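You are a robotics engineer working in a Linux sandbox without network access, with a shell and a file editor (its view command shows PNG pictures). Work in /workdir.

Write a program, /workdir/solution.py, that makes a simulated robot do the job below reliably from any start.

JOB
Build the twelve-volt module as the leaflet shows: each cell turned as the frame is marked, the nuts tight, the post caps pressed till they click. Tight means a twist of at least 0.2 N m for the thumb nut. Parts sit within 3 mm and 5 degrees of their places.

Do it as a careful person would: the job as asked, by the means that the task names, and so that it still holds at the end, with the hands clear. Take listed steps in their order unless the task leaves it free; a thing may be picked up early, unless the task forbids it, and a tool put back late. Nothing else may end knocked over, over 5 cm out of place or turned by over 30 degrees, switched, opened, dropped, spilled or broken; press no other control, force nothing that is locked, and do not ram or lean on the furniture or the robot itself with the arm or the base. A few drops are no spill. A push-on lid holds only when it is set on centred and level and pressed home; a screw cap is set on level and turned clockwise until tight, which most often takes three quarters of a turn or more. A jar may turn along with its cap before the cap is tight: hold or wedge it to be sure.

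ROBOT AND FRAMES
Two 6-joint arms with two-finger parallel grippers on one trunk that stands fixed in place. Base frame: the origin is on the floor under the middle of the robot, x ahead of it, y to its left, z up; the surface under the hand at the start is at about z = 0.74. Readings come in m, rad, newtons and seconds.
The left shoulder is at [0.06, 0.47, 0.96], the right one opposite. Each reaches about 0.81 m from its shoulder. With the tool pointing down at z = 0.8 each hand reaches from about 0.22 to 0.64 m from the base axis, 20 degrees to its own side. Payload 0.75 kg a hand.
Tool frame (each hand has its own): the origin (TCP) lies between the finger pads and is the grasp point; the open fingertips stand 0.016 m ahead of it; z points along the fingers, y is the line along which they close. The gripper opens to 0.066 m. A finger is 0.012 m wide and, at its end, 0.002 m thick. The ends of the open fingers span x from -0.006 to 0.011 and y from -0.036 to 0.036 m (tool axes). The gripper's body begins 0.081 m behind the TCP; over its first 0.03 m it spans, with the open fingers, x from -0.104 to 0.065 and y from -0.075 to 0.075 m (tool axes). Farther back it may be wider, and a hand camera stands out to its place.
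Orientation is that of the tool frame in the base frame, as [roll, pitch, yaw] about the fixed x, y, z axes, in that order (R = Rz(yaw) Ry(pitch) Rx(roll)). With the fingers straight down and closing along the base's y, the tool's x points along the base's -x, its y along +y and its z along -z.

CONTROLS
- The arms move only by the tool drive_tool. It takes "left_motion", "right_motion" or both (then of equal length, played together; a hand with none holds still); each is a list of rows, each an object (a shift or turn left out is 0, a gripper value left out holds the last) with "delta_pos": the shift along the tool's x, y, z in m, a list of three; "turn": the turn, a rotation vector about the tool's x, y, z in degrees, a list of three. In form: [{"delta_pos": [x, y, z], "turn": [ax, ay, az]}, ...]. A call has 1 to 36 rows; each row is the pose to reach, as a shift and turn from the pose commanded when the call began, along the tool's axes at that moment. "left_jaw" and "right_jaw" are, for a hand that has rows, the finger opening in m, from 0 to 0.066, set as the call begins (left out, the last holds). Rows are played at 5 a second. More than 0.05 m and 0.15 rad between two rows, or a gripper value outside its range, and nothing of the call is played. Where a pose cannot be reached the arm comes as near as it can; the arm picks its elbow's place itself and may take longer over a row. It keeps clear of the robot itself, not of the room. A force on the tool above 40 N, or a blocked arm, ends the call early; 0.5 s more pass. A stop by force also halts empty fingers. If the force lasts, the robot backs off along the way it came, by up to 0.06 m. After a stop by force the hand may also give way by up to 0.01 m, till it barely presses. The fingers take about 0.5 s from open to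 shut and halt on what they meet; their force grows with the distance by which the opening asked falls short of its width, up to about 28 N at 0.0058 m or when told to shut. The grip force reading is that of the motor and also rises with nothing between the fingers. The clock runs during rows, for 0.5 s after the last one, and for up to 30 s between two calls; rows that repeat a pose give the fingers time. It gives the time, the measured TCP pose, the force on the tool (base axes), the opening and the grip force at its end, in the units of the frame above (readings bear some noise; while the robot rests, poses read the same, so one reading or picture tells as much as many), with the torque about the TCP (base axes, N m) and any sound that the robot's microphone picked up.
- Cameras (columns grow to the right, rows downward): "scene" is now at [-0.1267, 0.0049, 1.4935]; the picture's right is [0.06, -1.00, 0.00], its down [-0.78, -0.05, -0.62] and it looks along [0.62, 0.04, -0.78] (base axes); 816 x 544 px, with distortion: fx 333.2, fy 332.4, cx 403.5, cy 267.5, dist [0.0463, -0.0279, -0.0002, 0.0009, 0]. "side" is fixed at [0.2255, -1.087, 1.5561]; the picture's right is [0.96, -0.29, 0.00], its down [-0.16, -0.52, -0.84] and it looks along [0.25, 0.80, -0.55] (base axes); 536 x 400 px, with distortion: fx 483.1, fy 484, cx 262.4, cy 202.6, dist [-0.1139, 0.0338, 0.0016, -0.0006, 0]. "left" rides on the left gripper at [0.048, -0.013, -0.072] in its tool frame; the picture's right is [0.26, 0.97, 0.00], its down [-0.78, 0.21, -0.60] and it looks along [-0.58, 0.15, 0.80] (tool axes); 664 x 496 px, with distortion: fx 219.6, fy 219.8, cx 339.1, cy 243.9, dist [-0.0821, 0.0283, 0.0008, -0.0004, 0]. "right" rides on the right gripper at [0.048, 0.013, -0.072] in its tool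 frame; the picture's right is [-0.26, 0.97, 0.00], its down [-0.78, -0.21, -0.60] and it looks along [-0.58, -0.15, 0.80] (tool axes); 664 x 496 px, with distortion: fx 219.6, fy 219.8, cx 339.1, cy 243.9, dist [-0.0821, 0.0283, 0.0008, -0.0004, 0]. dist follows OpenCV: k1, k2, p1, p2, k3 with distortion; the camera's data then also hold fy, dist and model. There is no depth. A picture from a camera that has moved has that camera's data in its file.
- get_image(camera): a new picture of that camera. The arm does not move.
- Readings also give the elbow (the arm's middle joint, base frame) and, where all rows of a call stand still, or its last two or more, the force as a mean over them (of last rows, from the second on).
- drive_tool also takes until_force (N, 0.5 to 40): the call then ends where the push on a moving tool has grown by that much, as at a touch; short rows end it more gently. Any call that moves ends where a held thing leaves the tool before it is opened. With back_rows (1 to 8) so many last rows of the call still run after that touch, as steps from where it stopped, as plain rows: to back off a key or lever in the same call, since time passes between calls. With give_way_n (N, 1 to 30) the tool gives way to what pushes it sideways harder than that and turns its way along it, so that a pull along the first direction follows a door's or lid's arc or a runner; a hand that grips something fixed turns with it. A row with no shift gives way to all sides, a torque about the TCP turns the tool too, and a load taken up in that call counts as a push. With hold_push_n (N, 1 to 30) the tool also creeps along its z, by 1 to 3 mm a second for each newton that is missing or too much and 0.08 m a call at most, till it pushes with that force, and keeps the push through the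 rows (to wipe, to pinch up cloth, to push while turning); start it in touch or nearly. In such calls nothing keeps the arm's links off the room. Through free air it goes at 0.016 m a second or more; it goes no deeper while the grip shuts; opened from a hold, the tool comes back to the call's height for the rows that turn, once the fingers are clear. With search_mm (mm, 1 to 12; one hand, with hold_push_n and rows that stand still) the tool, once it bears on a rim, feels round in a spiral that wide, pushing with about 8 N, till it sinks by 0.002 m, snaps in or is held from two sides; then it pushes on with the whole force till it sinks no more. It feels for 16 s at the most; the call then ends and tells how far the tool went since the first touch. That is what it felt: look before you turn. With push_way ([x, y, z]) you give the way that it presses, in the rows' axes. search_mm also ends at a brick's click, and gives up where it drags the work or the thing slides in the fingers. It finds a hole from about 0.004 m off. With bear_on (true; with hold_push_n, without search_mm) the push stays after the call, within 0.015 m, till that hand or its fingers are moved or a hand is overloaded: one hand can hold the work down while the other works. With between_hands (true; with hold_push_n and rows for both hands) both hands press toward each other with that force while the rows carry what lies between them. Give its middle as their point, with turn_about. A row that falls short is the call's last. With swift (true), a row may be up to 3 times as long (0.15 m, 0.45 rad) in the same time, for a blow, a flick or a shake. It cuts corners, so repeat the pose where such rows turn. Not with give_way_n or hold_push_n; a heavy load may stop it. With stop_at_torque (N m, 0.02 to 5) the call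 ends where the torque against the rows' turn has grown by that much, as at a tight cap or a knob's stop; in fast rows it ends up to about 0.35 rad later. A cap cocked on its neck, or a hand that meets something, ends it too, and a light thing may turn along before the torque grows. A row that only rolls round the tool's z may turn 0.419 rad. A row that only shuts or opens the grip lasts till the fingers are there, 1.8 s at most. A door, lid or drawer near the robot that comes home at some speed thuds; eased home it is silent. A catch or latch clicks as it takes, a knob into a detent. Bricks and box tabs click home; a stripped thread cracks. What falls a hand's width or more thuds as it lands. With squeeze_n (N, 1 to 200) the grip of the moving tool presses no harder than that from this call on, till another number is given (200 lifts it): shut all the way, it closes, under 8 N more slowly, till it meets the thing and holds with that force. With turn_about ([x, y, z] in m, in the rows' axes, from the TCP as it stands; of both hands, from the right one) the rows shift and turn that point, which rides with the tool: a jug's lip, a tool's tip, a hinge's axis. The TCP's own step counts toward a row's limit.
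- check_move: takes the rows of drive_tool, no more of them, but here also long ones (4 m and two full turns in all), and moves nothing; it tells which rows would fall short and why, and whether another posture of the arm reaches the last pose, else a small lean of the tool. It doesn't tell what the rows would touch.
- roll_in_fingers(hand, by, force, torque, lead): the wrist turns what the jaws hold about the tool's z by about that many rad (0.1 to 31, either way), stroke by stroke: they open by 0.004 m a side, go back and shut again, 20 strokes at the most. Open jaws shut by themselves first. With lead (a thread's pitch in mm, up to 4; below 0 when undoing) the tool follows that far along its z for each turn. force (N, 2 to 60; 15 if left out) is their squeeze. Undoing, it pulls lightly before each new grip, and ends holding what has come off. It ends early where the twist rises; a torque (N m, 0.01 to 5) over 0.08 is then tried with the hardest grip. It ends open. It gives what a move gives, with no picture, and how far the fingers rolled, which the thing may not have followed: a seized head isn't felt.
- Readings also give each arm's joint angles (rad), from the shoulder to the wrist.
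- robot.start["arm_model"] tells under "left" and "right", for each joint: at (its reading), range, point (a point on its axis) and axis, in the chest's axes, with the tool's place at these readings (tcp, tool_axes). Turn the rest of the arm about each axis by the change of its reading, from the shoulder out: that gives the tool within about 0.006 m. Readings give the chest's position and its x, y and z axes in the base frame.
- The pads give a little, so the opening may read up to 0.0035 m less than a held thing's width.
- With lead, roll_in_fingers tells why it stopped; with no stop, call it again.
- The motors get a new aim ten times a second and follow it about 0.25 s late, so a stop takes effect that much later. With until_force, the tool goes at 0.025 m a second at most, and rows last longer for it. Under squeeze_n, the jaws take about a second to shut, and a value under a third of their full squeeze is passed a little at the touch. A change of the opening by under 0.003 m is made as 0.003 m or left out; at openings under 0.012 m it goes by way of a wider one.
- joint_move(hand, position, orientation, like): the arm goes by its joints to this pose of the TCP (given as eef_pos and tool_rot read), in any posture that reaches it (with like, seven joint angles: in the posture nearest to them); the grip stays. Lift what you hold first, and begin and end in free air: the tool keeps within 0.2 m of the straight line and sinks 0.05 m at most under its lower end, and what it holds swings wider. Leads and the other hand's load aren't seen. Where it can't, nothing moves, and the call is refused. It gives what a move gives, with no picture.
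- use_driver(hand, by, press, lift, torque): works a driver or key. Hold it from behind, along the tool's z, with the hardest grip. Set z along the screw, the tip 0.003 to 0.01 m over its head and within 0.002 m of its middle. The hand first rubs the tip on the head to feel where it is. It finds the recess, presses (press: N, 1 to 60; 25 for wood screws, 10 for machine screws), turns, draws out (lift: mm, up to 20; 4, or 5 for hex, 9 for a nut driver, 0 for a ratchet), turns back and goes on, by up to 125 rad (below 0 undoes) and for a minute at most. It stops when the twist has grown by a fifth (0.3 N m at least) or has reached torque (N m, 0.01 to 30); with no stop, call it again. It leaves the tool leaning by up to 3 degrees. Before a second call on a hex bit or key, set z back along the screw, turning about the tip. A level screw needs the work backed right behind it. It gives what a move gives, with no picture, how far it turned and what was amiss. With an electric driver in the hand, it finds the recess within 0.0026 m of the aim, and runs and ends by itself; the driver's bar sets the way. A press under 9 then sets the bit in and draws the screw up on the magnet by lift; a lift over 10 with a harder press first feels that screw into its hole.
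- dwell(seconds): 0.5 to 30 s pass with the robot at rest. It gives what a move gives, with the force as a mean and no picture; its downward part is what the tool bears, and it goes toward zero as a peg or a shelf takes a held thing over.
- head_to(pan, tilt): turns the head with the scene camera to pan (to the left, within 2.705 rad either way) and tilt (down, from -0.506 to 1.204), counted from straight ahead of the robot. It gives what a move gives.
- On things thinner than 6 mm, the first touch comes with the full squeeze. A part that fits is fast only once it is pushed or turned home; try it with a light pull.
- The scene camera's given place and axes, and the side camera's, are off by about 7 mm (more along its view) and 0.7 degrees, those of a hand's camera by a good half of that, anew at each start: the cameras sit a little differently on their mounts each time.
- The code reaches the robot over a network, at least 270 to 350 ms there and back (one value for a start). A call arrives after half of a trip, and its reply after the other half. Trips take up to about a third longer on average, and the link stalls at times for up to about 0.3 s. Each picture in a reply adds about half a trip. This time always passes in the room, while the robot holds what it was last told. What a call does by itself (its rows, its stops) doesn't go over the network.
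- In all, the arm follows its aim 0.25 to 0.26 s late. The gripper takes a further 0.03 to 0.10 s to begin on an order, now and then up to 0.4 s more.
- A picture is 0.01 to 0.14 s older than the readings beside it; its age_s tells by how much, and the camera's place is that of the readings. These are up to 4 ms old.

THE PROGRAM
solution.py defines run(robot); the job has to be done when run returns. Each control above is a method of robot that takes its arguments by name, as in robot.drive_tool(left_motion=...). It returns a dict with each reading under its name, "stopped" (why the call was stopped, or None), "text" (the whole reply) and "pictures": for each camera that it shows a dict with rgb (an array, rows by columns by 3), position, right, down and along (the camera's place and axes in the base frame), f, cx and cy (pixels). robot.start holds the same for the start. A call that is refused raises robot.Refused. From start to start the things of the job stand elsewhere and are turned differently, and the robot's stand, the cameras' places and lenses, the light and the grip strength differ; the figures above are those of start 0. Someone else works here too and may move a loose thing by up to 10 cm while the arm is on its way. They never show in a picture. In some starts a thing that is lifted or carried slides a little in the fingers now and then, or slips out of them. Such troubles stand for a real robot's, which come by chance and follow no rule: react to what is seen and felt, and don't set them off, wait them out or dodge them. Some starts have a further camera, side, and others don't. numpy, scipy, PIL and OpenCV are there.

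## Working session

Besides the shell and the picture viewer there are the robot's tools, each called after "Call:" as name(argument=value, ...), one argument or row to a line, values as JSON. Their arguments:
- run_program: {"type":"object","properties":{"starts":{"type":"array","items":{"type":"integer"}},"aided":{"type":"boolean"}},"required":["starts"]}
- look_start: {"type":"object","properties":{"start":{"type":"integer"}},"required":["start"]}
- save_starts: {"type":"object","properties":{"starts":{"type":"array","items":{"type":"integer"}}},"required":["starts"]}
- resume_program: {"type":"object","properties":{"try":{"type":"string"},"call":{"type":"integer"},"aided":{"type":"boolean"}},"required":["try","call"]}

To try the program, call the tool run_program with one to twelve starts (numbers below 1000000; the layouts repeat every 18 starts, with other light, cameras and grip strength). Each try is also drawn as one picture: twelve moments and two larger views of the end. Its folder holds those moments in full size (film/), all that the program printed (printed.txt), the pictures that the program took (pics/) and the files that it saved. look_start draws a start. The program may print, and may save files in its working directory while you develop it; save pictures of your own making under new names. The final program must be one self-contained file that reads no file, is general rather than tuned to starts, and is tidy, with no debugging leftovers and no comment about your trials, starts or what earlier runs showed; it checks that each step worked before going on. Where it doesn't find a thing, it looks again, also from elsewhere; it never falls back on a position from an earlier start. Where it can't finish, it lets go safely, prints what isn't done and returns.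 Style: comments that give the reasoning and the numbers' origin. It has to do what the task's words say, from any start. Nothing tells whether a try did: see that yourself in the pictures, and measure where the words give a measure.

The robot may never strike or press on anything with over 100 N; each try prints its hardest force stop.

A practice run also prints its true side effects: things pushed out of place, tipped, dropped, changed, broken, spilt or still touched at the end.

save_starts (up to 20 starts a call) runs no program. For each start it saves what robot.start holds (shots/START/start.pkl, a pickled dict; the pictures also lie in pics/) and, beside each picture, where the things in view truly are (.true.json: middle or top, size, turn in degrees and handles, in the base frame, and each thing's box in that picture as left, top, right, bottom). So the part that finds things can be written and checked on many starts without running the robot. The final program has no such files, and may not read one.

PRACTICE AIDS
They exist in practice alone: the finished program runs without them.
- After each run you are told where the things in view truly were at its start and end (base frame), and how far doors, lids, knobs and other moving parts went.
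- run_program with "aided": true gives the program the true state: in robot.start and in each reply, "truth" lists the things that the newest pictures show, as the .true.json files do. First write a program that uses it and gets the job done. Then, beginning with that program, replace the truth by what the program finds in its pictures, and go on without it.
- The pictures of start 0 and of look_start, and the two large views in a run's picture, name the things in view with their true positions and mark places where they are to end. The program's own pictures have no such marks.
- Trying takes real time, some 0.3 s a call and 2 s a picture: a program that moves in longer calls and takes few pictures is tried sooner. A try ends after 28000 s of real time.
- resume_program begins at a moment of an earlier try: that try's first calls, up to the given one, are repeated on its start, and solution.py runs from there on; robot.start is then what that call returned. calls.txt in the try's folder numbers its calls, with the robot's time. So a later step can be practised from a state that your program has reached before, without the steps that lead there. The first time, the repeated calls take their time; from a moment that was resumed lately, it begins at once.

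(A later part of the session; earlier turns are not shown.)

```bash
cd /workdir; cat src/g_handling.py
```

```text
# ------------------------------------------------------------------ taking and carrying

# Points on the hand, for keeping it clear of things. The body's box is the task's; the camera
# is taken as a cube of 24 mm round its place on either hand.
FINGER_POINTS = np.concatenate([edge_points(corners, spacing * MM) for corners, spacing in zip(FINGER, (5, 12, 12))])
FINGER_POINTS = FINGER_POINTS[np.unique(np.round(FINGER_POINTS / (2 * MM)), axis=0, return_index=True)[1]]
BODY_POINTS = MM * np.concatenate([
    edge_points(np.array(list(itertools.product((-104, 65), (-75, 75), (-81, -150))), float), 15),
    list(itertools.product(np.linspace(-104, 65, 10), np.linspace(-75, 75, 9), [-81])),
    list(itertools.product((36, 48, 60), (-25, -8, 8, 25), (-60, -72)))])
PAD = np.array([1.0, 0, 12]) * MM       # where the pads bear: the fingers toe in, so near the tips
WIDE = 0.066
LIFTING_REACH = 0.545       # from the shoulder; its motor stalls under a cell at about 0.6 m
NOTHING = np.zeros((0, 3))
HANDOVER = np.array([0.33, -0.02, TABLE])   # both hands reach this from above
STORE = np.array([0.32, 0.36, TABLE])       # left of where the frame will stand


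def hand_points(width):
    finger = FINGER_POINTS + [0, width / 2, 0]
    return np.concatenate([finger, finger * [1, -1, 1], BODY_POINTS])


# For each kind: where the pads may bear (mm), the tool's yaws on it (degrees), the width there
# (mm), and a cost. A cell is taken 15 mm deep at most, as the finger has to fit the 12 mm gap
# to its neighbour in the frame. The frame is taken by its middle divider.
ROUND = range(0, 360, 15)
GRIPS = {
    'frame': [((7.45, 0, 30), (0,), 11.4, 0)]
    + [((-45.5, y, 36), (90, -90), 4, 60 + abs(y)) for y in (-64, -18, 18, 64)],
    'link': [((0, 0, 7), (90, -90), 19, 0), ((0, 0, 8), (0, 180), 16, 15)],
    'nut': [((0, 0, 13), ROUND, 24, 0)],
    **dict.fromkeys(('red cap', 'black cap'), [((0, 0, 15), ROUND, 22, 0)]),
    **dict.fromkeys(CELLS, [((x, 0, 71), (0, 180), 34, 2 * abs(x)) for x in (0, -12, 12, -24, 24)]),
}


class Grasp:
    """The tool's pose on a thing, the thing's width there, and the opening to come in with."""

    def __init__(self, local, width, cost):
        self.local, self.width, self.cost = local, width, cost
        self.opening = width + 16 * MM

    def approach(self):
        """Points, on the thing's axes, that the open hand passes on its way in."""
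        points = hand_points(self.opening)
        return np.concatenate([apply(backed(self.local, d), points) for d in (0, 0.02, 0.04, 0.06)])


@functools.lru_cache(maxsize=None)
def grasps_of(kind):
    """All ways to take this kind of thing: from above, or pitched about the closing line."""
    grasps = []
    for point, yaws, width, cost in GRIPS[kind]:
        for yaw, pitch in itertools.product(yaws, [0] + list(range(-60, 0, 10)) + list(range(10, 66, 5))):
            R = rot_z(yaw * DEG) @ rot_y(-pitch * DEG) @ DOWN
            T = pose(R, np.array(point) * MM - R @ PAD)
            # The tips stay 3 mm over the mat, or over a link's tabs.
            lowest = apply(T, FINGER[0])[:, 2].min() - (1.6 * MM if kind == 'link' and cost else 0)
            # Pitched backwards, the body's long side hangs low and the camera sees little.
            grasp = Grasp(shifted(T, [0, 0, max(0, 3 * MM - lowest)]), width * MM,
                          cost + abs(pitch) + 40 * (pitch < 0))
            if (apply(grasp.local, BODY_POINTS)[:, 2].min() > 0.012
                    and SHAPES[kind].gap(grasp.approach, 3 * MM) == 3 * MM):
                grasps.append(grasp)
    return grasps


def from_above(grasp):
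    """Whether a grasp is the plain upright one, with which a part can be fitted."""
    return grasp.cost == 0


def lifts(arm, kind, place, spare=0.0):
    """Whether the arm can lift this kind of thing there."""
    return kind not in CELLS or norm((place - arm.shoulder)[:2]) < LIFTING_REACH - spare


def backed(T, distance):
    """T drawn back half along the fingers and half upwards."""
    way = [0, 0, 1] - T[:3, 2]
    return shifted(T, distance * way / norm(way))


def raised(T, height):
    return shifted(T, [0, 0, height])


class Handling(Bench):
    """Moves that keep clear of what is known to stand on the bench."""

    def room(self, points, enough, *but):
        """The least distance from these points to anything on the bench, up to enough."""
        return min([enough] + [thing.gap(points, enough) for thing in self.things(*but)])

    def travel(self, arm, goal, **options):
        """Up, across and down, at the least height at which hand and load pass over everything."""
        start, points = arm.tool, hand_points(max(arm.width, options.get('jaw', 0)))
        if arm.held:
            points = np.r_[points, apply(arm.held.local, arm.held.shape.cage)]
        for height in np.arange(min(start[2, 3], goal[2, 3]), 1.1, 0.015):
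            ends = [raised(T, max(0, height - T[2, 3])) for T in (start, goal)]
            way = (apply(T, points) for T in ends[:1] + arm.line(*ends, 0.015))
            if all(p[:, 2].min() > TABLE + 0.02 and self.room(p, 0.02) == 0.02 for p in way):
                break
        corners = [end for end, T in zip(ends, (start, goal)) if end[2, 3] > T[2, 3] + 2 * MM]
        arm.move(*corners, goal, **options)

    def stand_aside(self, arm):
        """Out of the other arm's way."""
        side = np.sign(arm.shoulder[1])
        if side * arm.tool[1, 3] < 0.3:
            self.travel(arm, hand_pose((0.32, 0.34 * side, 0.94), -0.4 * side))

    def park(self):
        """Both arms out of the head's view of the bench."""
        for arm in self.arms:
            goal = hand_pose((0.25, 0.55 * np.sign(arm.shoulder[1]), 1.05))
            if norm(goal[:3, 3] - arm.tool[:3, 3]) > 0.03:
                if arm.tool[2, 3] < 0.98:
                    arm.move(raised(arm.tool, 1.0 - arm.tool[2, 3]))
                arm.jump(goal)

    def in_way(self, points, margin, *but):
        return [thing for thing in self.things(*but) if thing.gap(points, margin) < margin]

    def grasp_options(self, arm, kind, T, spare=6 * MM):
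        """(cost, grasp) for all grasps that the arm reaches on a thing at T, the best first."""
        rated = []
        for grasp in grasps_of(kind):
            tool = T @ grasp.local
            if arm.reaches(tool, spare):
                q = arm.readings_for(tool)
                rated.append((grasp.cost + 3 * abs(q[5]) + 5 * abs(q[3])
                              + 1e3 * max(0, norm(arm.wrist(tool)) - 0.58), grasp))
        return sorted(rated, key=lambda pair: pair[0])

    def plan_grasp(self, arm, thing, usable=lambda grasp: True, spare=6 * MM, T=None):
        """The best grasp with room for the open hand (were the thing at T), or None."""
        T = thing.level if T is None else T
        for _, grasp in self.grasp_options(arm, thing.kind, T, spare):
            if usable(grasp) and not self.in_way(apply(T, grasp.approach), 5 * MM, thing, self.tray):
                return grasp
        return None

    def takeable(self, thing, T, spare=6 * MM):
        """The grasp with which the left hand could lift the thing upright at T, or None."""
        if lifts(self.left, thing.kind, T[:3, 3], spare):
            return self.plan_grasp(self.left, thing, from_above, spare, T)
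        return None

    def grip(self, arm, thing, grasp, fine=False):
        """Looks, comes down on the thing and shuts the jaws on it."""
        find = self.find_frame if thing is self.frame else functools.partial(self.find, thing=thing)
        self.stand_aside(self.arms[arm is self.left])
        self.travel(arm, backed(thing.T @ grasp.local, 0.07), jaw=grasp.opening)
        for back, tolerance in ((0.035, 0.03), (0, 6 * MM)):
            change = find(arm, arm.look())
            if change > tolerance or not arm.reaches(thing.T @ grasp.local):
                raise Moved(f'the {thing.kind} stands elsewhere')
            arm.move(backed(thing.T @ grasp.local, back), pace=0.02,
                     within=None if back else (1.2 if fine else 2.5) * MM)
        say('   at grasp', thing.kind, difference(arm.tool, thing.T @ grasp.local) * [1e3, 1e3, 1e3, 57, 57, 57])  # DEV
        reply = arm.jaws(0)
        say('   shut', arm.width, reply[arm.name + '_gripper_force'])  # DEV
        if not -4.5 * MM < arm.width - grasp.width < 2.5 * MM:
            self.let_go(arm, grasp.opening)
            raise Setback(f'the jaws missed the {thing.kind}')

    def take(self, arm, thing, grasp, fine=False):
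        self.grip(arm, thing, grasp, fine)
        # The jaws centre it and line it up; along the pads it sits where it stood.
        thing.local = inv(grasp.local)
        thing.local[[0, 2], 3] = apply(inv(arm.tool), thing.place)[[0, 2]]
        self.loose.remove(thing)
        arm.held, arm.grasp = thing, grasp

    def let_go(self, arm, opening, back=0.04):
        arm.held = None
        arm.jaws(opening)
        arm.move(backed(arm.tool, back), pace=0.02)

    def places_for(self, thing, wish, margin):
        """Places on the mat where the left hand could lift the thing, the nearest to wish first."""
        places = np.array(list(itertools.product(np.arange(0.28, 0.6, 0.02), np.arange(-0.1, 0.72, 0.02), [TABLE])))
        half = (thing.shape.high - thing.shape.low)[:2].min() / 2
        places = places[(norm(places - self.left.shoulder) < 0.62) & (depth_in(self.area, places) > half + margin)]
        return [place for place in places[np.argsort(norm(places - wish))]
                if lifts(self.left, thing.kind, place, 0.018)]

    def free_spot(self, arm, thing, grasp, keep_clear):
        """A pose on the mat where the arm can set the thing and the left hand take it upright."""
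        wish = HANDOVER if arm is self.right else thing.place if thing.kind in CELLS else STORE
        for place in self.places_for(thing, wish, 0.018):
            # The left hand keeps the spot free where the right one hands things over.
            if (arm is self.left and norm(place - HANDOVER) < 0.14) or self.in_way(place[None], 0.04, thing):
                continue
            poses = [upright(*place, yaw) for yaw in np.arange(0, 2 * np.pi, np.pi / 12)]
            poses = [T for T in poses if arm.reaches(T @ grasp.local, 0.012) and lifts(arm, thing.kind, place)]
            for T in sorted(poses, key=lambda T: np.abs(arm.readings_for(T @ grasp.local)[[3, 5]]).sum()):
                cage = apply(T, thing.shape.cage)
                if (depth_in(self.area, cage).min() > 0.018 and not self.in_way(cage, 0.03, thing)
                        and (arm is self.right or Thing(thing.kind, T).gap(keep_clear, 0.03) == 0.03)
                        and not self.in_way(apply(T, grasp.approach), 0.012, thing)
                        and self.takeable(thing, T, 0.018)):
                    return T
        return None

    def set_down(self, arm, spot):
        self.travel(arm, raised(spot @ inv(arm.held.local), 0.022))
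        self.find_held(arm, arm.look())
        # 2 mm beyond the mat, which the soft joints turn into a newton or so.
        arm.follow([raised(spot @ inv(arm.held.local), -2 * MM)], pace=0.012)
        say('   set down', arm.held.kind, difference(arm.tool @ arm.held.local, spot) * [1e3, 1e3, 1e3, 57, 57, 57])  # DEV
        self.leave(arm)

    def leave(self, arm):
        """Lets go of a thing that stands on the mat."""
        thing, T = arm.held, arm.tool @ arm.held.local
        thing.T, thing.floor = upright(*T[:2, 3], TABLE, yaw_of(T)), 'mat'
        self.loose.append(thing)
        arm.held = None
        if thing.kind in CELLS:
            # Without the cell's weight the same command would hold the hand a centimetre higher.
            arm.relax()
        self.let_go(arm, arm.grasp.opening)

    def carry(self, arm, thing, grasp, spot):
        say('carry', thing.kind, arm.name, grasp.cost, thing.place * 1e3, '->', spot[:3, 3] * 1e3)  # DEV
        self.take(arm, thing, grasp)
        self.set_down(arm, spot)

    def draw(self, arm, thing, grasp, way):
        """Draws a cell along the mat, with about half of its weight on the hand."""
        say('draw', thing.kind, arm.name, grasp.cost, thing.place * 1e3, '->', way[-1][:3, 3] * 1e3)  # DEV
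        self.take(arm, thing, grasp)
        sink = (way[0] @ grasp.local)[2, 3] - arm.tool[2, 3] + 5 * MM
        arm.follow([raised(T @ grasp.local, -sink) for T in way[1:]])
        say('   drawn', difference(arm.tool @ thing.local, way[-1]) * [1e3, 1e3, 1e3, 57, 57, 57])  # DEV
        self.leave(arm)

    # A move is (cost, points that it sweeps, a function that plans the rest and returns the
    # action or None). Costs count like the grasps': degrees of pitch, and millimetres of way.

    def carrying_moves(self, thing, keep_clear):
        def plan(arm, grasp):
            spot = self.free_spot(arm, thing, grasp, keep_clear)
            return None if spot is None else functools.partial(self.carry, arm, thing, grasp, spot)

        options = [(cost + 100 * (arm is self.right), arm, grasp) for arm in self.arms
                   for cost, grasp in self.grasp_options(arm, thing.kind, thing.level)
                   if lifts(arm, thing.kind, thing.place, 6 * MM)]
        for cost, arm, grasp in sorted(options, key=lambda option: option[0]):
            yield cost, apply(thing.level, grasp.approach), functools.partial(plan, arm, grasp)

    def drawing_moves(self, thing, keep_clear):
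        arm, start, cage = self.left, thing.level, thing.shape.cage
        options = self.grasp_options(arm, thing.kind, start)[:16]
        # The cage is widened by 7 mm, as the cell strays from the line that far.
        cage = cage + 7 * MM * np.sign(cage) * [1, 1, 0]
        for place in self.places_for(thing, thing.place, 0.05)[:80]:
            for turn in np.array([0, 20, -20, 40, -40]) * DEG:
                shares = np.linspace(0, 1, int(norm(place - thing.place) / 0.02 + abs(turn) / 0.2) + 2)
                way = [upright(*start[:3, 3] + s * (place - start[:3, 3]), yaw_of(start) + s * turn) for s in shares]
                swept = np.concatenate([apply(T, cage) for T in way[1:]])
                if self.in_way(swept, 5 * MM, *self.loose):
                    continue
                regrasp = [grasp for _, grasp in self.grasp_options(arm, thing.kind, way[-1], 0.018) if from_above(grasp)]
                fitting = [grasp for _, grasp in options if all(arm.reaches(T @ grasp.local, 6 * MM) for T in way)]
                for grasp in fitting[:3] if regrasp else ():
                    hand = [apply(T, grasp.approach) for T in way[:1] + way[-1:]] + [apply(way[-1], regrasp[0].approach)]
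                    hand += [apply(T @ grasp.local, hand_points(grasp.opening)) for T in way[1:-1]]
                    cost = 1e3 * norm(place - thing.place) + abs(turn) / DEG + grasp.cost
                    cost += 100 * (Thing(thing.kind, way[-1]).gap(keep_clear, 0.012) < 0.012)
                    yield (cost, np.concatenate([swept] + hand),
                           lambda grasp=grasp, way=way: functools.partial(self.draw, arm, thing, grasp, way))

    def next_move(self, thing, keep_clear=NOTHING, waiting=()):
        """The next action towards having the thing takeable and clear of these points, or None.

        If other loose things are in the way, it is a move of one of them.
        """
        heavy = not any(lifts(arm, thing.kind, thing.place, 6 * MM) for arm in self.arms)
        rated = []
        for cost, swept, plan in (self.drawing_moves if heavy else self.carrying_moves)(thing, keep_clear):
            blocking = self.in_way(swept, 5 * MM, thing, self.tray)
            if all(other in self.loose and other not in waiting for other in blocking):
                rated.append((cost + sum(300 if other.kind in CELLS else 150 for other in blocking), swept, plan, blocking))
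                # The moves come with the cheap ones first, so a free one is seldom bettered.
                if sum(not move[3] for move in rated) == 12:
                    break
        tried = []
        for _, swept, plan, blocking in sorted(rated, key=lambda move: move[0]):
            if not blocking:
                action = plan()
            elif blocking[0] not in tried and len(waiting) < 3:
                tried.append(blocking[0])
                action = self.next_move(blocking[0], np.r_[keep_clear, swept], waiting + (thing,))
            else:
                continue
            if action:
                return action
        return None

    def bring_near(self, thing, keep_clear=NOTHING):
        action = self.next_move(thing, keep_clear)
        if not action:
            raise Setback(f'neither hand gets at the {thing.kind}')
        action()
```

```bash
cd /workdir; cat src/h_job.py
```

```text
# ------------------------------------------------------------------ the job

# The parts' places on the frame, in the leaflet's order. The marked strip reads + - + - from
# the left, and each cell has that terminal towards it, so the posts end up at the front corners.
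SLOTS = (1.5 * PITCH, 0.5 * PITCH, -0.5 * PITCH, -1.5 * PITCH)
NEAR, FAR = SLOT_X - STUD_X, SLOT_X + STUD_X
LINKS = ((FAR, PITCH), (NEAR, 0), (FAR, -PITCH))
TAB = 1.5 * MM
STEPS = (
    [(kind, upright(SLOT_X, y, FLOOR, yaw)) for kind, y, yaw in
     zip(('red-post cell', 'cell', 'cell', 'black-post cell'), SLOTS, (np.pi, 0, np.pi, 0))]
    + [('link', upright(x, y, FLOOR + PAD_TOP)) for x, y in LINKS]
    + [('nut', upright(x, y + side * PITCH / 2, FLOOR + PAD_TOP + TAB)) for x, y in LINKS for side in (1, -1)]
    + [('red cap', upright(NEAR, SLOTS[0], FLOOR + PAD_TOP)), ('black cap', upright(NEAR, SLOTS[3], FLOOR + PAD_TOP))])
# How far above its seat a part first meets what guides it: the slot's rim, a stud or a post.
ENTRY = {**dict.fromkeys(CELLS, WALL_TOP - FLOOR), 'link': STUD_TOP - PAD_TOP, 'nut': STUD_TOP - PAD_TOP - TAB,
         **dict.fromkeys(('red cap', 'black cap'), POST_TOP - PAD_TOP)}
THREAD = 7 * MM             # a nut slips down its stud to this height; seven turns remain
FINGERTIP = np.array([3.4, 0, 16.4]) * MM   # the middle of the shut fingers' end


class Job(Handling):

    def prepare(self):
        """Finds the things, and lets each hand learn its own errors on the frame."""
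        self.park()
        self.robot.head_to(pan=0.0, tilt=0.87)
        self.survey()
        if not self.frame:
            raise Setback('the frame is not to be seen')
        from_head = self.frame.place
        for arm in self.arms:
            side = np.sign(arm.shoulder[1])
            # Leant back a little, the camera has plain mat behind the fingertips.
            arm.jump(hand_pose((0.36, 0.3 * side, 0.95), lean=(0, 10 * DEG, 0)))
            arm.calibrate_camera()
            # Views from three sides and slants tell the six joints' offsets apart.
            for ahead, aside, height, yaw, slant in ((-0.1, 0.08, 0.17, -35, 20), (-0.03, 0.1, 0.16, -85, 15),
                                                     (-0.13, 0.02, 0.14, 15, 25)):
                place = self.frame.place + [ahead, side * aside, height]
                place -= (place - arm.shoulder) * [1, 1, 0] * max(0, 1 - 0.68 / norm((place - arm.shoulder)[:2]))
                lean = rot_z(side * yaw * DEG) @ [0, -slant * DEG, 0]
                self.travel(arm, arm.leant_into_reach(hand_pose(place, side * yaw * DEG, lean)), jaw=WIDE)
                self.find_frame(arm, arm.look())
            self.stand_aside(arm)
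        say('offsets', self.left.offsets * 1e3, self.right.offsets * 1e3, np.sqrt(np.diag(self.belief)) * 1e3)  # DEV
        shift = (self.frame.place - from_head) * [1, 1, 0]
        say('shift', shift * 1e3)  # DEV
        # The head's camera is off by 2 cm at most; more means that the frame was moved meanwhile.
        if norm(shift) < 0.03:
            self.scene_shift = shift
            self.area[:, 2] -= self.area[:, :2] @ shift[:2]
            for thing in self.things(self.frame):
                thing.T = shifted(thing.T, shift)

    # ---- the frame

    def workable(self, T, spare):
        """Whether the left hand can stand upright over every terminal of a frame at T."""
        return all(self.left.reaches(hand_pose(apply(T, (x, y, 0.155)), -1.0), spare)
                   and lifts(self.left, 'cell', apply(T, (SLOT_X, y, 0)), spare)
                   for x in (NEAR, FAR) for y in SLOTS[::3])

    def plan_slide(self, direct):
        """A way for the frame to a workable place, and the loose things that stand in it."""
        start, plans = upright(*self.frame.place[:2], TABLE, yaw_of(self.frame.T)), []
        box = self.frame.shape
        corners = np.array(list(itertools.product(*zip(box.low, box.high))))
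        others = self.things(self.frame, *self.fitted)
        cages = [apply(inv(start), apply(thing.T, thing.shape.cage))[:, :2] for thing in others]

        def gaps(places):
            moves = (places - start[:3, 3]) @ start[:3, :2]
            return np.array([np.maximum(box.low[:2] - (cage - moves[:, None]), cage - moves[:, None] - box.high[:2]).max(2).min()
                             for cage in cages])

        wanted = np.minimum(0.02, gaps(start[None, :3, 3]) - 3 * MM)
        for x, y in itertools.product(np.arange(0.33, 0.46, 0.015), np.arange(0.16, 0.3, 0.01)):
            goal = pose(start[:3, :3], (x, y, TABLE))
            # Its right side has to leave the strip free that both hands reach.
            outline = apply(goal, corners)
            if not self.workable(goal, 0.018) or outline[:, 1].min() < 0.04 or depth_in(self.area, outline).min() < 0.012:
                continue
            for via in [[(x, start[1, 3], TABLE)]] + [[]] * direct:
                stops = np.array([start[:3, 3]] + via + [goal[:3, 3]])
                way = np.concatenate([np.linspace(a, b, int(norm(b - a) / 0.015) + 2) for a, b in zip(stops, stops[1:])])
                blocking = [thing for thing, tight in zip(others, gaps(way) < wanted) if tight]
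                if self.tray not in blocking:
                    cost = norm(np.diff(stops, axis=0)).sum() + sum(0.3 if thing.kind in CELLS else 0.1 for thing in blocking)
                    plans.append((cost + 0.5 * abs(x - 0.38), [pose(start[:3, :3], p) for p in way], blocking))
        if not plans:
            raise Setback('there is no way to slide the frame within reach')
        return min(plans, key=lambda plan: plan[0])[1:]

    def slide_frame(self):
        """Draws the frame to where the left hand reaches all of it; as it stands, no hand does."""
        for _ in range(20):
            if self.workable(self.frame.T, 6 * MM) and self.frame.place[1] > 0.1:
                return
            grasps = [self.plan_grasp(arm, self.frame) for arm in self.arms]
            # If the right hand has to begin, the frame comes towards the robot first.
            way, blocking = self.plan_slide(direct=grasps[0] is not None)
            blocking += [thing for thing in self.loose if 'cap' in thing.kind and thing.place[1] < 0.1]
            say('slide', self.frame.place * 1e3, '->', way[-1][:3, 3] * 1e3, len(way), [t.kind for t in blocking])  # DEV
            if blocking:
                self.bring_near(blocking[0], np.concatenate([apply(T, self.frame.shape.cage) for T in way]))
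                continue
            options = [(arm, grasp, list(itertools.takewhile(lambda T: arm.reaches(T @ grasp.local, 0.006), way)))
                       for arm, grasp in zip(self.arms, grasps) if grasp]
            # Taken off its middle, the frame turns as it slides: so only far enough for a better hold.
            options = [(arm, grasp, part[:5] if grasp.width < 0.01 else part) for arm, grasp, part in options]
            if not options:
                raise Setback('neither hand gets at the frame')
            self.drag(*max(options, key=lambda option: len(option[2]) - option[1].cost / 100))
        raise Setback('the frame does not come within reach')

    def drag(self, arm, grasp, way):
        say('drag', arm.name, grasp.cost, way[-1][:3, 3] * 1e3)  # DEV
        self.grip(arm, self.frame, grasp)
        goals = [T @ grasp.local for T in way[2::2] + way[-1:]]
        arm.follow(goals, pace=0.02)
        # The soft joints trail by some centimetres under the 15 to 20 N that it takes.
        lag = (goals[-1] - arm.tool)[:3, 3] * [1, 1, 0]
        say('   lag', difference(goals[-1], arm.tool) * [1e3, 1e3, 1e3, 57, 57, 57], arm.width)  # DEV
        if arm.reaches(shifted(goals[-1], lag)):
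            arm.follow([shifted(goals[-1], lag)], pace=0.015)
        arm.relax()
        say('   lag', difference(goals[-1], arm.tool) * [1e3, 1e3, 1e3, 57, 57, 57], arm.width)  # DEV
        T = arm.tool @ inv(grasp.local)
        self.set_frame(upright(*T[:2, 3], TABLE, yaw_of(T)))
        self.landmark = None
        self.let_go(arm, grasp.opening, 0.08)
        self.find_frame(arm, arm.look())

    # ---- the parts

    def fetch(self, kind):
        """Ends with a part of this kind upright in the left hand."""
        for _ in range(12):
            if self.left.held:
                return
            stock = [thing for thing in self.loose if thing.kind == kind]
            if not stock:
                raise Setback(f'no {kind} is to be seen')
            stock.sort(key=lambda thing: norm(thing.place - self.left.shoulder))
            for thing in stock:
                grasp = self.takeable(thing, thing.level)
                if grasp:
                    say('take', kind, thing.place * 1e3)  # DEV
                    return self.take(self.left, thing, grasp, fine=True)
            self.bring_near(stock[0])
        raise Setback(f'the {kind} does not come within reach')

    def over(self, seat, height):
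        """The tool's pose that holds the part this high over its seat."""
        thing = self.left.held
        T = self.frame.T @ raised(seat, height)
        # Where the part may be turned, the jaws close along the cells, clear of the links.
        turn = wrap(yaw_of(self.frame.T) - np.pi / 2 - yaw_of(pose((T @ inv(thing.local))[:3, :3] @ DOWN)))
        if thing.shape.period:
            turn = thing.shape.period * np.round(turn / thing.shape.period)
        return T @ upright(0, 0, 0, turn) @ inv(thing.local)

    def line_up(self, seat):
        """Brings the part over its seat. Both are seen in one picture, so the arm's errors cancel."""
        arm = self.left
        entry = ENTRY[arm.held.kind]
        self.travel(arm, self.over(seat, entry + 0.03))
        for k in range(6):
            view = arm.look()
            if self.find_frame(arm, view) > 0.02:
                raise Moved('the frame stands elsewhere')
            self.find_held(arm, view)
            self.focus(arm, view, seat)
            goal = self.over(seat, entry + 7 * MM)
            miss = difference(arm.tool @ arm.held.local, goal @ arm.held.local)
            say('   line up', miss * [1e3, 1e3, 1e3, 57, 57, 57])  # DEV
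            if k and norm(miss[:2]) < 1.0 * MM and norm(miss[3:]) < 1.0 * DEG:
                return
            arm.move(goal, pace=0.015)

    def height(self, seat):
        """How far the held part is over its seat."""
        return apply(inv(self.frame.T @ seat), (self.left.tool @ self.left.held.local)[:3, 3])[2]

    def lower(self, seat):
        """Lowers the part into or onto what guides it, and on until it bears."""
        arm, kind = self.left, self.left.held.kind
        entry, rest = ENTRY[kind], THREAD * (kind == 'nut')
        # No more than 7 mm past the rim at first: blocked there, the arm presses with some 10 N.
        reply = arm.follow([self.over(seat, entry - 7 * MM)], pace=0.007)
        say('   in', self.height(seat) * 1e3, reply['left_force'], arm.width)  # DEV
        if self.height(seat) > entry - 3.3 * MM and not reply['stopped']:
            reply = arm.send([arm.aim] * 2, hold_push_n=8, search_mm=6)
            say('   searched', self.height(seat) * 1e3)  # DEV
        if self.height(seat) < entry - 3.3 * MM and kind != 'nut':
            reply = arm.follow([raised(arm.tool, -self.height(seat) - 4 * MM)], pace=0.008)
            say('   down', self.height(seat) * 1e3, reply['left_force'], arm.width)  # DEV
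        if self.height(seat) > rest + min(4 * MM, (entry - rest) / 2) or arm.width < arm.grasp.width / 2:
            raise Setback(f'the {kind} does not go down on its seat')

    def fit(self, kind, seat):
        """Sets a part in its place. A nut is left on its thread, with the fingers still on it."""
        arm = self.left
        if not self.workable(self.frame.T, 0):
            self.put_away(arm)
        if not arm.held:
            self.slide_frame()
        self.fetch(kind)
        self.line_up(seat)
        checkpoint(self, 'lined')  # DEV
        self.lower(seat)
        thing, arm.held = arm.held, None
        self.fitted.append(thing)
        # The part has found its seat, which shows where the module is better than a picture.
        found = apply(arm.tool, thing.local[:3, 3]) - apply(self.frame.T, seat[:3, 3])
        say('   found', found * 1e3)  # DEV
        thing.local, self.landmark = seat, None
        self.set_frame(shifted(self.frame.T, found * [1, 1, 0]))

    def inspect(self, thing):
        """Lets go, and checks in a picture that the part sits where it should."""
        arm = self.left
        if arm.adrift or thing.kind in CELLS:
            arm.relax()
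        self.let_go(arm, arm.width + 5.5 * MM)
        view = arm.look()
        self.find_frame(arm, view)
        self.focus(arm, view, thing.local)
        fit = refine(view, thing.T, [(thing.shape, np.eye(4))], np.repeat([2 * MM, 2 * DEG], 3), self.bodies(thing))
        off = difference(fit.T, thing.T)
        say('   inspect', thing.kind, fit.support, fit.count, off * [1e3, 1e3, 1e3, 57, 57, 57])  # DEV
        LOG.append(dict(what='fit', kind=thing.kind, T=fit.T, prior=thing.T, support=fit.support, count=fit.count, call=CALLS[0], parts=[(thing.kind, np.eye(4))], others=names(self.bodies(thing)), floor='mat'))  # DEV

    # ---- nuts and caps

    def regrip(self, square, roll, tips):
        """Opens, turns back to this roll, and sets the fingertips this high round the nut."""
        arm = self.left
        if arm.adrift:
            arm.relax()
        arm.roll(roll, jaw=0.031)
        # The nut comes 2 mm nearer to the pads' middle than the TCP is, or it rolls out under torque.
        goal = square @ upright(0, 0, 0, roll - arm.readings_for(square)[5]) @ upright(-2 * MM, 0, -tips - FINGERTIP[2])
        say('   regrip', (arm.tool - goal)[:3, 3] * 1e3)  # DEV
        if norm((goal - arm.tool)[:3, 3]) > 1.6 * MM:
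            arm.move(goal, within=1.2 * MM, pace=0.01)
            arm.relax()

    def tighten(self, nut):
        """Runs a nut down stroke by stroke, and twists it until the wrist's torque shows it tight."""
        arm = self.left
        square = nut.T @ hand_pose((0, 0, 0), -np.pi / 2)
        middle, running = arm.readings_for(square)[5], []

        def turn(angle, **options):
            reply = arm.roll(angle, **options)
            say('   turn', arm.angles[5], reply['left_moment'][2], arm.width, reply['left_gripper_force'])  # DEV
            if not 0.021 < arm.width < 0.026:
                raise Setback('the fingers lost the nut')
            return reply

        turn(2.8)
        arm.relax()
        # For the first four turns the knob stands so high that the fingertips can pass over the
        # link's sleeve, 12.5 mm above the seat. A light grip, some 12 N, does for these.
        for _ in range(4):
            self.regrip(square, -2.8, 15 * MM)
            running.append(turn(2.8, jaw=0.0215)['left_moment'][2])
        # From then on they have to stay beside the sleeve: 0.6 rad to either side.
        for _ in range(40):
            self.regrip(square, middle - 0.6, 10 * MM)
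            reply = turn(middle + 0.6, step=0.25, jaw=0, stop_at_torque=0.2)
            if not reply['stopped']:
                running.append(reply['left_moment'][2])
                continue
            # The reading holds the joint's own friction, known from the free strokes, and a noise
            # of 0.03 N m. Small steps, since the knob's ribs let the torque rise and fall.
            self.regrip(square, middle - 0.6, 10 * MM)
            arm.jaws(0)
            while arm.aim[5] < middle + 0.3:
                if turn(arm.aim[5] + 0.06)['left_moment'][2] - np.median(running) > 0.26:
                    say('   tight', np.median(running), len(running))  # DEV
                    return
        raise Setback('the nut does not come tight')

    def press(self, cap, clicks):
        """Presses on the cap with shut fingers, harder and harder until it has clicked."""
        arm = self.left
        top = cap.T @ hand_pose((0, 0, cap.shape.high[2]), -np.pi / 2) @ pose(p=-FINGERTIP)
        self.travel(arm, raised(top, 0.012), jaw=0, within=1.2 * MM)
        arm.follow([top], pace=0.006)
        for force in (14, 22, 30):
            reply = arm.send([arm.aim] * 18, hold_push_n=force)
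            say('   press', force, reply['left_force'], difference(arm.tool, top)[:3] * 1e3)  # DEV
            if arm.clicks > clicks:
                return
        raise Setback(f'the {cap.kind} does not click')

    # ---- all of it

    def put_away(self, arm):
        """Stands what the hand holds on the mat."""
        if arm.held:
            spot = self.free_spot(arm, arm.held, arm.grasp, NOTHING)
            if spot is None:
                raise Setback(f'there is no room to put the {arm.held.kind} down')
            self.set_down(arm, spot)

    def recover(self):
        """Empties the hands, takes them out of the way and finds all things anew."""
        for arm in self.arms:
            if arm.held and abs(arm.width - arm.grasp.width) > 6 * MM:
                arm.held = None
            self.put_away(arm)
            if arm.tool[2, 3] < 0.92:
                arm.relax()
                self.let_go(arm, arm.width + 5 * MM, 0.05)
        self.park()
        self.survey()

    def attempt(self, action, *details):
        """Tries an action again after setbacks; gives up after eight."""
        setback = None
        for _ in range(8):
            try:
                if setback and not (isinstance(setback, Moved) and not self.right.held):
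                    self.recover()
                return action(*details)
            except (Setback, self.robot.Refused) as trouble:
                say('SETBACK', repr(trouble))  # DEV
                checkpoint(self, 'setback')  # DEV
                setback = trouble
        raise Setback(str(setback))

    def build(self):
        if not self.frame:  # DEV
            self.attempt(self.prepare)
        for kind, seat in STEPS[len(self.fitted):]:
            clicks = self.left.clicks
            self.attempt(self.fit, kind, seat)
            thing = self.fitted[-1]
            if kind == 'nut':
                self.tighten(thing)
            self.inspect(thing)
            if 'cap' in kind:
                self.press(thing, clicks)
                self.inspect(thing)
            checkpoint(self, 'step')  # DEV
        self.park()
```

```bash
cd /workdir; cat src/c_view.py src/d_search.py
```

```text
# ------------------------------------------------------------------ pictures

class View:
    """One picture, with the pose of its camera in whatever frame the caller works in."""

    def __init__(self, picture, camera=None):
        self.rgb = np.asarray(picture['rgb'])
        self.size = np.array(self.rgb.shape[1::-1])
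        self.focal = np.array([picture['f'], picture.get('fy', picture['f'])])
        self.centre = np.array([picture['cx'], picture['cy']])
        self.dist = np.array(picture.get('dist', np.zeros(5)), float)
        self.camera = told_pose(picture) if camera is None else camera
        self.colour = cv2.GaussianBlur(opponent(self.rgb), (0, 0), 0.6)
        self.hidden = np.zeros(self.rgb.shape[:2], np.uint8)
        self.codes = None

    @property
    def eye(self):
        return self.camera[:3, 3]

    def distort(self, xy):
        k1, k2, p1, p2, k3 = self.dist
        x, y = xy[..., 0], xy[..., 1]
        r = x * x + y * y
        g = 1 + r * (k1 + r * (k2 + r * k3))
        return np.stack([x * g + 2 * p1 * x * y + p2 * (r + 2 * x * x),
                         y * g + p1 * (r + 2 * y * y) + 2 * p2 * x * y], -1)

    def project(self, points):
        c = apply(inv(self.camera), points)
        xy = c[..., :2] / np.maximum(c[..., 2:], 1e-4)
        # The lens model holds only within the picture; farther out it goes on straight.
        excess = np.maximum(norm(xy)[..., None] / 2.2, 1)
        return self.distort(xy / excess) * np.minimum(excess, 20) * self.focal + self.centre

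    def rays(self, uv):
        want = (np.asarray(uv, float) - self.centre) / self.focal
        xy = want.copy()
        for _ in range(10):
            xy += 0.8 * (want - self.distort(xy))
        d = np.concatenate([xy, np.ones_like(xy[..., :1])], -1) @ self.camera[:3, :3].T
        return d / norm(d)[..., None]

    def on_plane(self, uv, z):
        d = self.rays(uv)
        return self.eye + d * ((z - self.eye[2]) / d[..., 2])[..., None]

    def shows(self, uv):
        """Which of these pixels lie in the picture and beside the fingers."""
        k = np.clip(np.round(uv), 0, self.size - 1).astype(int)
        inside = ((uv > 2) & (uv < self.size - 3)).all(-1)
        return inside & (self.hidden[k[..., 1], k[..., 0]] == 0)

    def hide_fingers(self, tool, width, margin=2):
        """Marks the pixels that the fingers cover, with a margin in pixels."""
        self.hidden[:] = 0
        for side, corners in itertools.product((-1, 1), FINGER):
            c = apply(inv(self.camera) @ tool, (corners + [0, width / 2, 0]) * [1, side, 1])
            c[:, 2] = np.maximum(c[:, 2], 2 * MM)
            rim = c[ConvexHull(c[:, :2] / c[:, 2:]).vertices]
            rim = np.linspace(rim, np.roll(rim, -1, 0), 12, axis=1).reshape(-1, 3)
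            uv = self.project(apply(self.camera, rim))
            cv2.fillPoly(self.hidden, [np.int32(np.round(uv))], 1)
        self.hidden = cv2.dilate(self.hidden, np.ones((2 * margin + 1,) * 2, np.uint8))

    def sample(self, uv):
        uv = np.float32(uv)
        return cv2.remap(self.colour, uv[..., 0], uv[..., 1], cv2.INTER_LINEAR,
                         borderMode=cv2.BORDER_REPLICATE)


def told_pose(picture):
    axes = np.c_[picture['right'], picture['down'], picture['along']]
    return pose(Rotation.from_matrix(axes).as_matrix(), picture['position'])


def cast(bodies, eye, rays, floor='mat'):
    """Nearest hit among (shape, pose) pairs: distance, material, expected colour and index."""
    reach, which = np.full(len(rays), np.inf), np.full(len(rays), -1)
    material, level = np.full(len(rays), MATERIAL[floor]), np.ones(len(rays))
    for k, (shape, T) in enumerate(bodies):
        t, m, z = shape.cast(apply(inv(T), eye), rays @ T[:3, :3])
        hit = t < reach
        reach[hit], material[hit], level[hit], which[hit] = t[hit], m[hit], z[hit], k
    level = np.where(level > 0.55, level, 0)[:, None]     # a steep face is lit like an upright one
    return reach, material, PALETTE[material, 0] * level + PALETTE[material, 1] * (1 - level), which


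class Fit:
    """A fitted pose with its 6 x 6 covariance, and how well the picture bears it out."""

    def __init__(self, T, covariance=np.eye(6), support=0.0, count=0):
        self.T, self.covariance, self.support, self.count = T, covariance, support, count


HALF_PROFILE = 4            # pixels to either side of an edge that are compared


def edge_profiles(view, own, others, floor):
    """The visible edge points of the bodies own, and the colour steps expected across each."""
    points, tangents = [], []
    for shape, T in own:
        p, t = shape.outline(apply(inv(T), view.eye))
        points.append(apply(T, p))
        tangents.append(t @ T[:3, :3].T)
    points, tangents = np.concatenate(points), np.concatenate(tangents)
    uv = view.project(points)
    run = view.project(points + MM * tangents) - uv
    across = run[:, ::-1] * [1, -1] / (norm(run)[:, None] + 1e-9)
    distance = norm(points - view.eye)
    # An edge that is seen nearly end on keeps fewer of its points.
    share = norm(run) / (MM * view.focal[0] / distance)
    keep = 1.4 * share > np.arange(1, len(uv) + 1) * 0.618 % 1
    keep &= view.shows(uv + 3 * across) & view.shows(uv - 3 * across)
    first = cast(own + others, view.eye, (points - view.eye) / distance[:, None])[0]
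    keep &= first > distance - 0.8 * MM
    points, uv, across = points[keep], uv[keep], across[keep]
    steps = np.arange(-HALF_PROFILE, HALF_PROFILE) + .5
    rays = view.rays(uv[:, None] + steps[:, None] * across[:, None]).reshape(-1, 3)
    colour = cast(own + others, view.eye, rays, floor)[2].reshape(len(uv), len(steps), 3)
    keep = norm(colour[:, HALF_PROFILE] - colour[:, HALF_PROFILE - 1]) > 18
    # Shadow and glare change how bright one side is against the other, so three ratios are tried.
    light = np.array([1, 1 / 1.5, 1.5])[:, None, None, None] ** np.sign(steps)[:, None]
    # Spread each step as the lens does, and trust the edge itself more than its neighbours.
    k = np.arange(1 - HALF_PROFILE, HALF_PROFILE)
    spread = np.exp(-.5 * (k[:, None] - k) ** 2) * np.exp(-.5 * (k / 2.5) ** 2)
    slopes = spread @ np.diff(light * colour[keep], axis=2)
    slopes /= np.sqrt((slopes ** 2).sum((2, 3), keepdims=True))
    return points[keep], uv[keep], across[keep], slopes


def edge_matches(view, uv, across, slopes, span):
    """For each edge point, strength and likeness of the picture's step at shifts up to span."""
    steps = np.arange(-HALF_PROFILE - span, HALF_PROFILE + span) + .5
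    seen = np.diff(view.sample(uv[:, None] + steps[:, None] * across[:, None]), axis=1)
    windows = np.lib.stride_tricks.sliding_window_view(seen, slopes.shape[2], axis=1)
    strength = np.einsum('nsck,hnkc,h->hns', windows, slopes, [1, .85, .85]).max(0)
    # The 6 is the level of the cameras' grain: fainter steps count for little.
    likeness = strength / np.sqrt((windows ** 2).sum((2, 3)) + 6 ** 2)
    free = view.shows(uv[:, None] + np.arange(-span, span + 1)[:, None] * across[:, None])
    return strength, np.where(free, likeness, 0)


def jostle(view, T, parts, radius, swing, others=(), floor='mat'):
    """The pose on a grid of shifts and turns round T whose edges the picture shows best."""
    own = [(shape, T @ local) for shape, local in parts]
    points, _, across, slopes = edge_profiles(view, own, list(others), floor)
    if len(points) < 8:
        return T
    some = slice(0, None, len(points) // 120 + 1)
    arm, across, step = points[some] - T[:3, 3], across[some], slopes[0, some, HALF_PROFILE - 1]
    pixel = norm(points - view.eye).mean() / view.focal[0]
    fine = max(pixel, radius / 7)
    ticks = fine * np.arange(-int(radius / fine), int(radius / fine) + 1)
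    shifts = np.array([(x, y, 0) for x in ticks for y in ticks])
    turns = np.linspace(-swing, swing, 2 * int(swing * norm(arm[:, :2]).max() / fine) + 1)
    turns, half = turns - turns.mean(), max(1.2, 0.8 * fine / pixel) * across
    scores = []
    for turn in turns:
        uv = view.project(T[:3, 3] + shifts[:, None] + arm @ rot_z(turn).T)
        seen = view.sample(uv + half) - view.sample(uv - half)
        likeness = (seen * step).sum(2) / norm(step) / np.hypot(norm(seen), 20)
        scores.append((np.clip(likeness, 0, 1) ** 2 * view.shows(uv)).sum(1))
    turn, shift = np.unravel_index(np.argmax(scores), np.shape(scores))
    return nudged(T, np.r_[shifts[shift], 0, 0, turns[turn]])


def refine(view, T, parts, spread, others=(), floor='mat', spans=(6, 3, 2), prior=None):
    """Fits the pose T of parts [(shape, pose on T)] to the edges in the picture.

    spread holds the standard deviations of the prior pose (T unless given), in the order of
    difference(), or is its covariance. others are bodies that hide them or lie behind them.
    """
    prior = T if prior is None else prior
    spread = np.asarray(spread, float)
    belief = np.linalg.inv(spread) if spread.ndim == 2 else np.diag(spread ** -2)
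    fit = Fit(T, np.linalg.inv(belief))
    for span in spans:
        own = [(shape, T @ local) for shape, local in parts]
        points, uv, across, slopes = edge_profiles(view, own, list(others), floor)
        if len(points) < 8:
            return Fit(T, np.linalg.inv(belief))
        strength, likeness = edge_matches(view, uv, across, slopes, span + 1)
        # Every peak along the search line is a candidate for the edge.
        before, here, after = strength[:, :-2], strength[:, 1:-1], strength[:, 2:]
        merit = np.where((here >= before) & (here > after), np.clip(likeness[:, 1:-1], 0, 1) ** 3, 0)
        curve = np.minimum(before - 2 * here + after, -1e-6)
        places = np.arange(-span, span + 1) + np.clip((before - after) / (2 * curve), -.5, .5)
        arm = points - T[:3, 3]
        moves = [np.tile(a, (len(arm), 1)) for a in np.eye(3)] + [np.cross(a, arm) for a in np.eye(3)]
        J = np.stack([((view.project(points + 1e-5 * m) - uv) * across).sum(1) for m in moves], 1) / 1e-5
        off, step = difference(T, prior), np.zeros(6)
        # Neighbouring points share their errors, so all together count as some 40 of 0.5 px.
        worth = min(1, 40 / len(points)) / 0.5 ** 2
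        for width in np.geomspace(max(span / 1.5, 1), max(span / 5, .7), 6):
            share = merit * np.exp(-.5 * ((places - (J @ step)[:, None]) / width) ** 2)
            total = share.sum(1)
            weight = total / (total + 0.08)
            aim = (share * places).sum(1) / (total + 1e-9)
            known = worth * (J.T * weight) @ J + belief
            step = np.linalg.solve(known, worth * (J.T * weight) @ aim - belief @ off)
        T = nudged(T, step)
        close = (merit * (np.abs(places - (J @ step)[:, None]) < 1.3)).max(1) > 0.5 ** 3
        fit = Fit(T, np.linalg.inv(known), close.mean(), len(points))
        fit.debug = (uv + across * (J @ step)[:, None], close, uv + across * aim[:, None], points, across, weight)
    return fit


# ------------------------------------------------------------------ spotting parts by colour

def tones(rgb):
    """Log brightness and two shares of colour, which shadows leave nearly alone."""
    o = opponent(rgb)
    level = o[..., :1] + 15
    return np.concatenate([np.log(level), o[..., 1:] / level], -1)


def colour_table():
    """For each material and each colour (5 bits a channel): how well they agree, 0 to 1."""
    seen = tones(np.indices((32, 32, 32)).reshape(3, -1).T * 8 + 4)
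    table = []
    for top, side in tones(list(COLOURS.values())):
        shade = np.clip(seen[:, 0], min(top[0], side[0]), max(top[0], side[0]))
        hue = (top[1:] + side[1:]) / 2
        strength = norm(hue)
        off = seen[:, 1:] - hue
        # Blur and glare wash a colour out, so its strength varies more than its hue.
        along = off @ hue / max(strength, 1e-6)
        miss = (((seen[:, 0] - shade) / .25) ** 2 + (along / (.09 + .25 * strength)) ** 2
                + ((off ** 2).sum(1) - along ** 2) / (.09 + .08 * strength) ** 2)
        table.append(np.exp(-.5 * miss))
    return np.float32(table)


AGREEMENT = colour_table()


def colour_codes(view):
    """Each pixel's place in AGREEMENT, after the mat has set brightness and colour cast."""
    if view.codes is None:
        sparse = view.rgb[::5, ::5].reshape(-1, 3)
        _, red, blue = tones(sparse).T
        mat = sparse[(red < -.2) & (red > -.8) & (np.abs(blue) < .2)]
        gain = (85, 148, 118) / np.median(mat, 0) if len(mat) > 200 else 1
        level = np.minimum(view.rgb * np.float32(gain / 8), 31).astype(np.int32)
        view.codes = level[..., 0] << 10 | level[..., 1] << 5 | level[..., 2]
    return view.codes


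def resemblance(view, shape, R, places, floor='mat'):
    """For each place: how well the colours there agree with the part, turned by R, 0 to 1."""
    codes, scores = colour_codes(view), np.zeros(len(places))
    x, y, z = ((view.eye - places) @ R - (shape.low + shape.high) / 2).T
    aspects = np.c_[np.round(np.arctan2(y, x) / DEG / 20) * 20,
                    np.round(np.arctan2(z, np.hypot(x, y)) / DEG / 15) * 15]
    for aspect in np.unique(aspects, axis=0):
        these = (aspects == aspect).all(1)
        total = weights = 0
        for points, weight, what in shape.patches(*aspect):
            uv = view.project(places[these, None] + points @ R.T)
            k = np.clip(np.round(uv), 0, view.size - 1).astype(int)
            agree = AGREEMENT[MATERIAL[floor] if what is None else what, codes[k[..., 1], k[..., 0]]]
            # A point that can't be seen counts neither for the part nor much against it. The
            # mean is geometric, so that every colour has to be there, the small ones too.
            total += weight * np.log(np.where(view.shows(uv), agree, 0.3).mean(1) + 0.02)
            weights += weight
        scores[these] = np.exp(total / weights) - 0.02
    return scores


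def spot(view, shape, near, radius, yaw=0.0, swing=np.pi, count=3, floor='mat', area=None):
    """The likeliest (score, pose) of the part, standing as high as near and within radius."""
    material, point = MATERIAL[shape.key[0]], np.array(shape.key[1]) * MM
    v, u = np.nonzero((AGREEMENT[material, colour_codes(view)] > 0.3) & (view.hidden == 0))
    seeds = view.on_plane(np.c_[u, v], near[2] + point[2])
    seeds = seeds[norm(seeds[:, :2] - near[:2]) < radius + norm(point[:2])]
    if area is not None:
        seeds = seeds[depth_in(area, seeds) > 0]
    seeds = seeds[np.unique(np.round(seeds[:, :2] / (0.7 * shape.spacing)), axis=0, return_index=True)[1]]
    step = max(6 * DEG, 2 * shape.spacing / (shape.high - shape.low).max())
    reach = int(min(swing, shape.period / 2) / step + 0.5)
    found = []
    for angle in yaw + step * np.arange(-reach, reach + 1):
        R = rot_z(angle)
        places = seeds - R @ point
        places = places[norm(places[:, :2] - near[:2]) < radius]
        found.append(np.c_[resemblance(view, shape, R, places, floor), places, np.full(len(places), angle)])
    found, best = np.concatenate(found), []
    while len(found) and len(best) < count:
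        score, *place = found[found[:, 0].argmax()]
        best.append((score, upright(*place)))
        found = found[norm(found[:, 1:3] - place[:2]) > 0.8 * (shape.high - shape.low)[:2].min()]
    return best


def mat_area(view):
    """The bench's mat as a convex polygon: rows of outward normal and offset."""
    green = np.uint8(AGREEMENT[MATERIAL['mat'], colour_codes(view)] > 0.3)
    labels, _ = ndimage.label(cv2.morphologyEx(green, cv2.MORPH_OPEN, np.ones((3, 3), np.uint8)))
    v, u = np.nonzero(labels)
    points = view.on_plane(np.c_[u, v], TABLE)[:, :2]
    # The neighbours' benches have mats too: ours fills the view in front of the robot.
    ahead = norm(points - (0.5, 0)) < 0.3
    if ahead.sum() < 500:
        raise Setback('the bench is not in view')
    ours = labels[v, u] == np.bincount(labels[v, u][ahead]).argmax()
    return ConvexHull(points[ours & (norm(points) < 1.2)]).equations


def depth_in(area, points):
    return -(points[..., :2] @ area[:, :2].T + area[:, 2]).max(-1)
```

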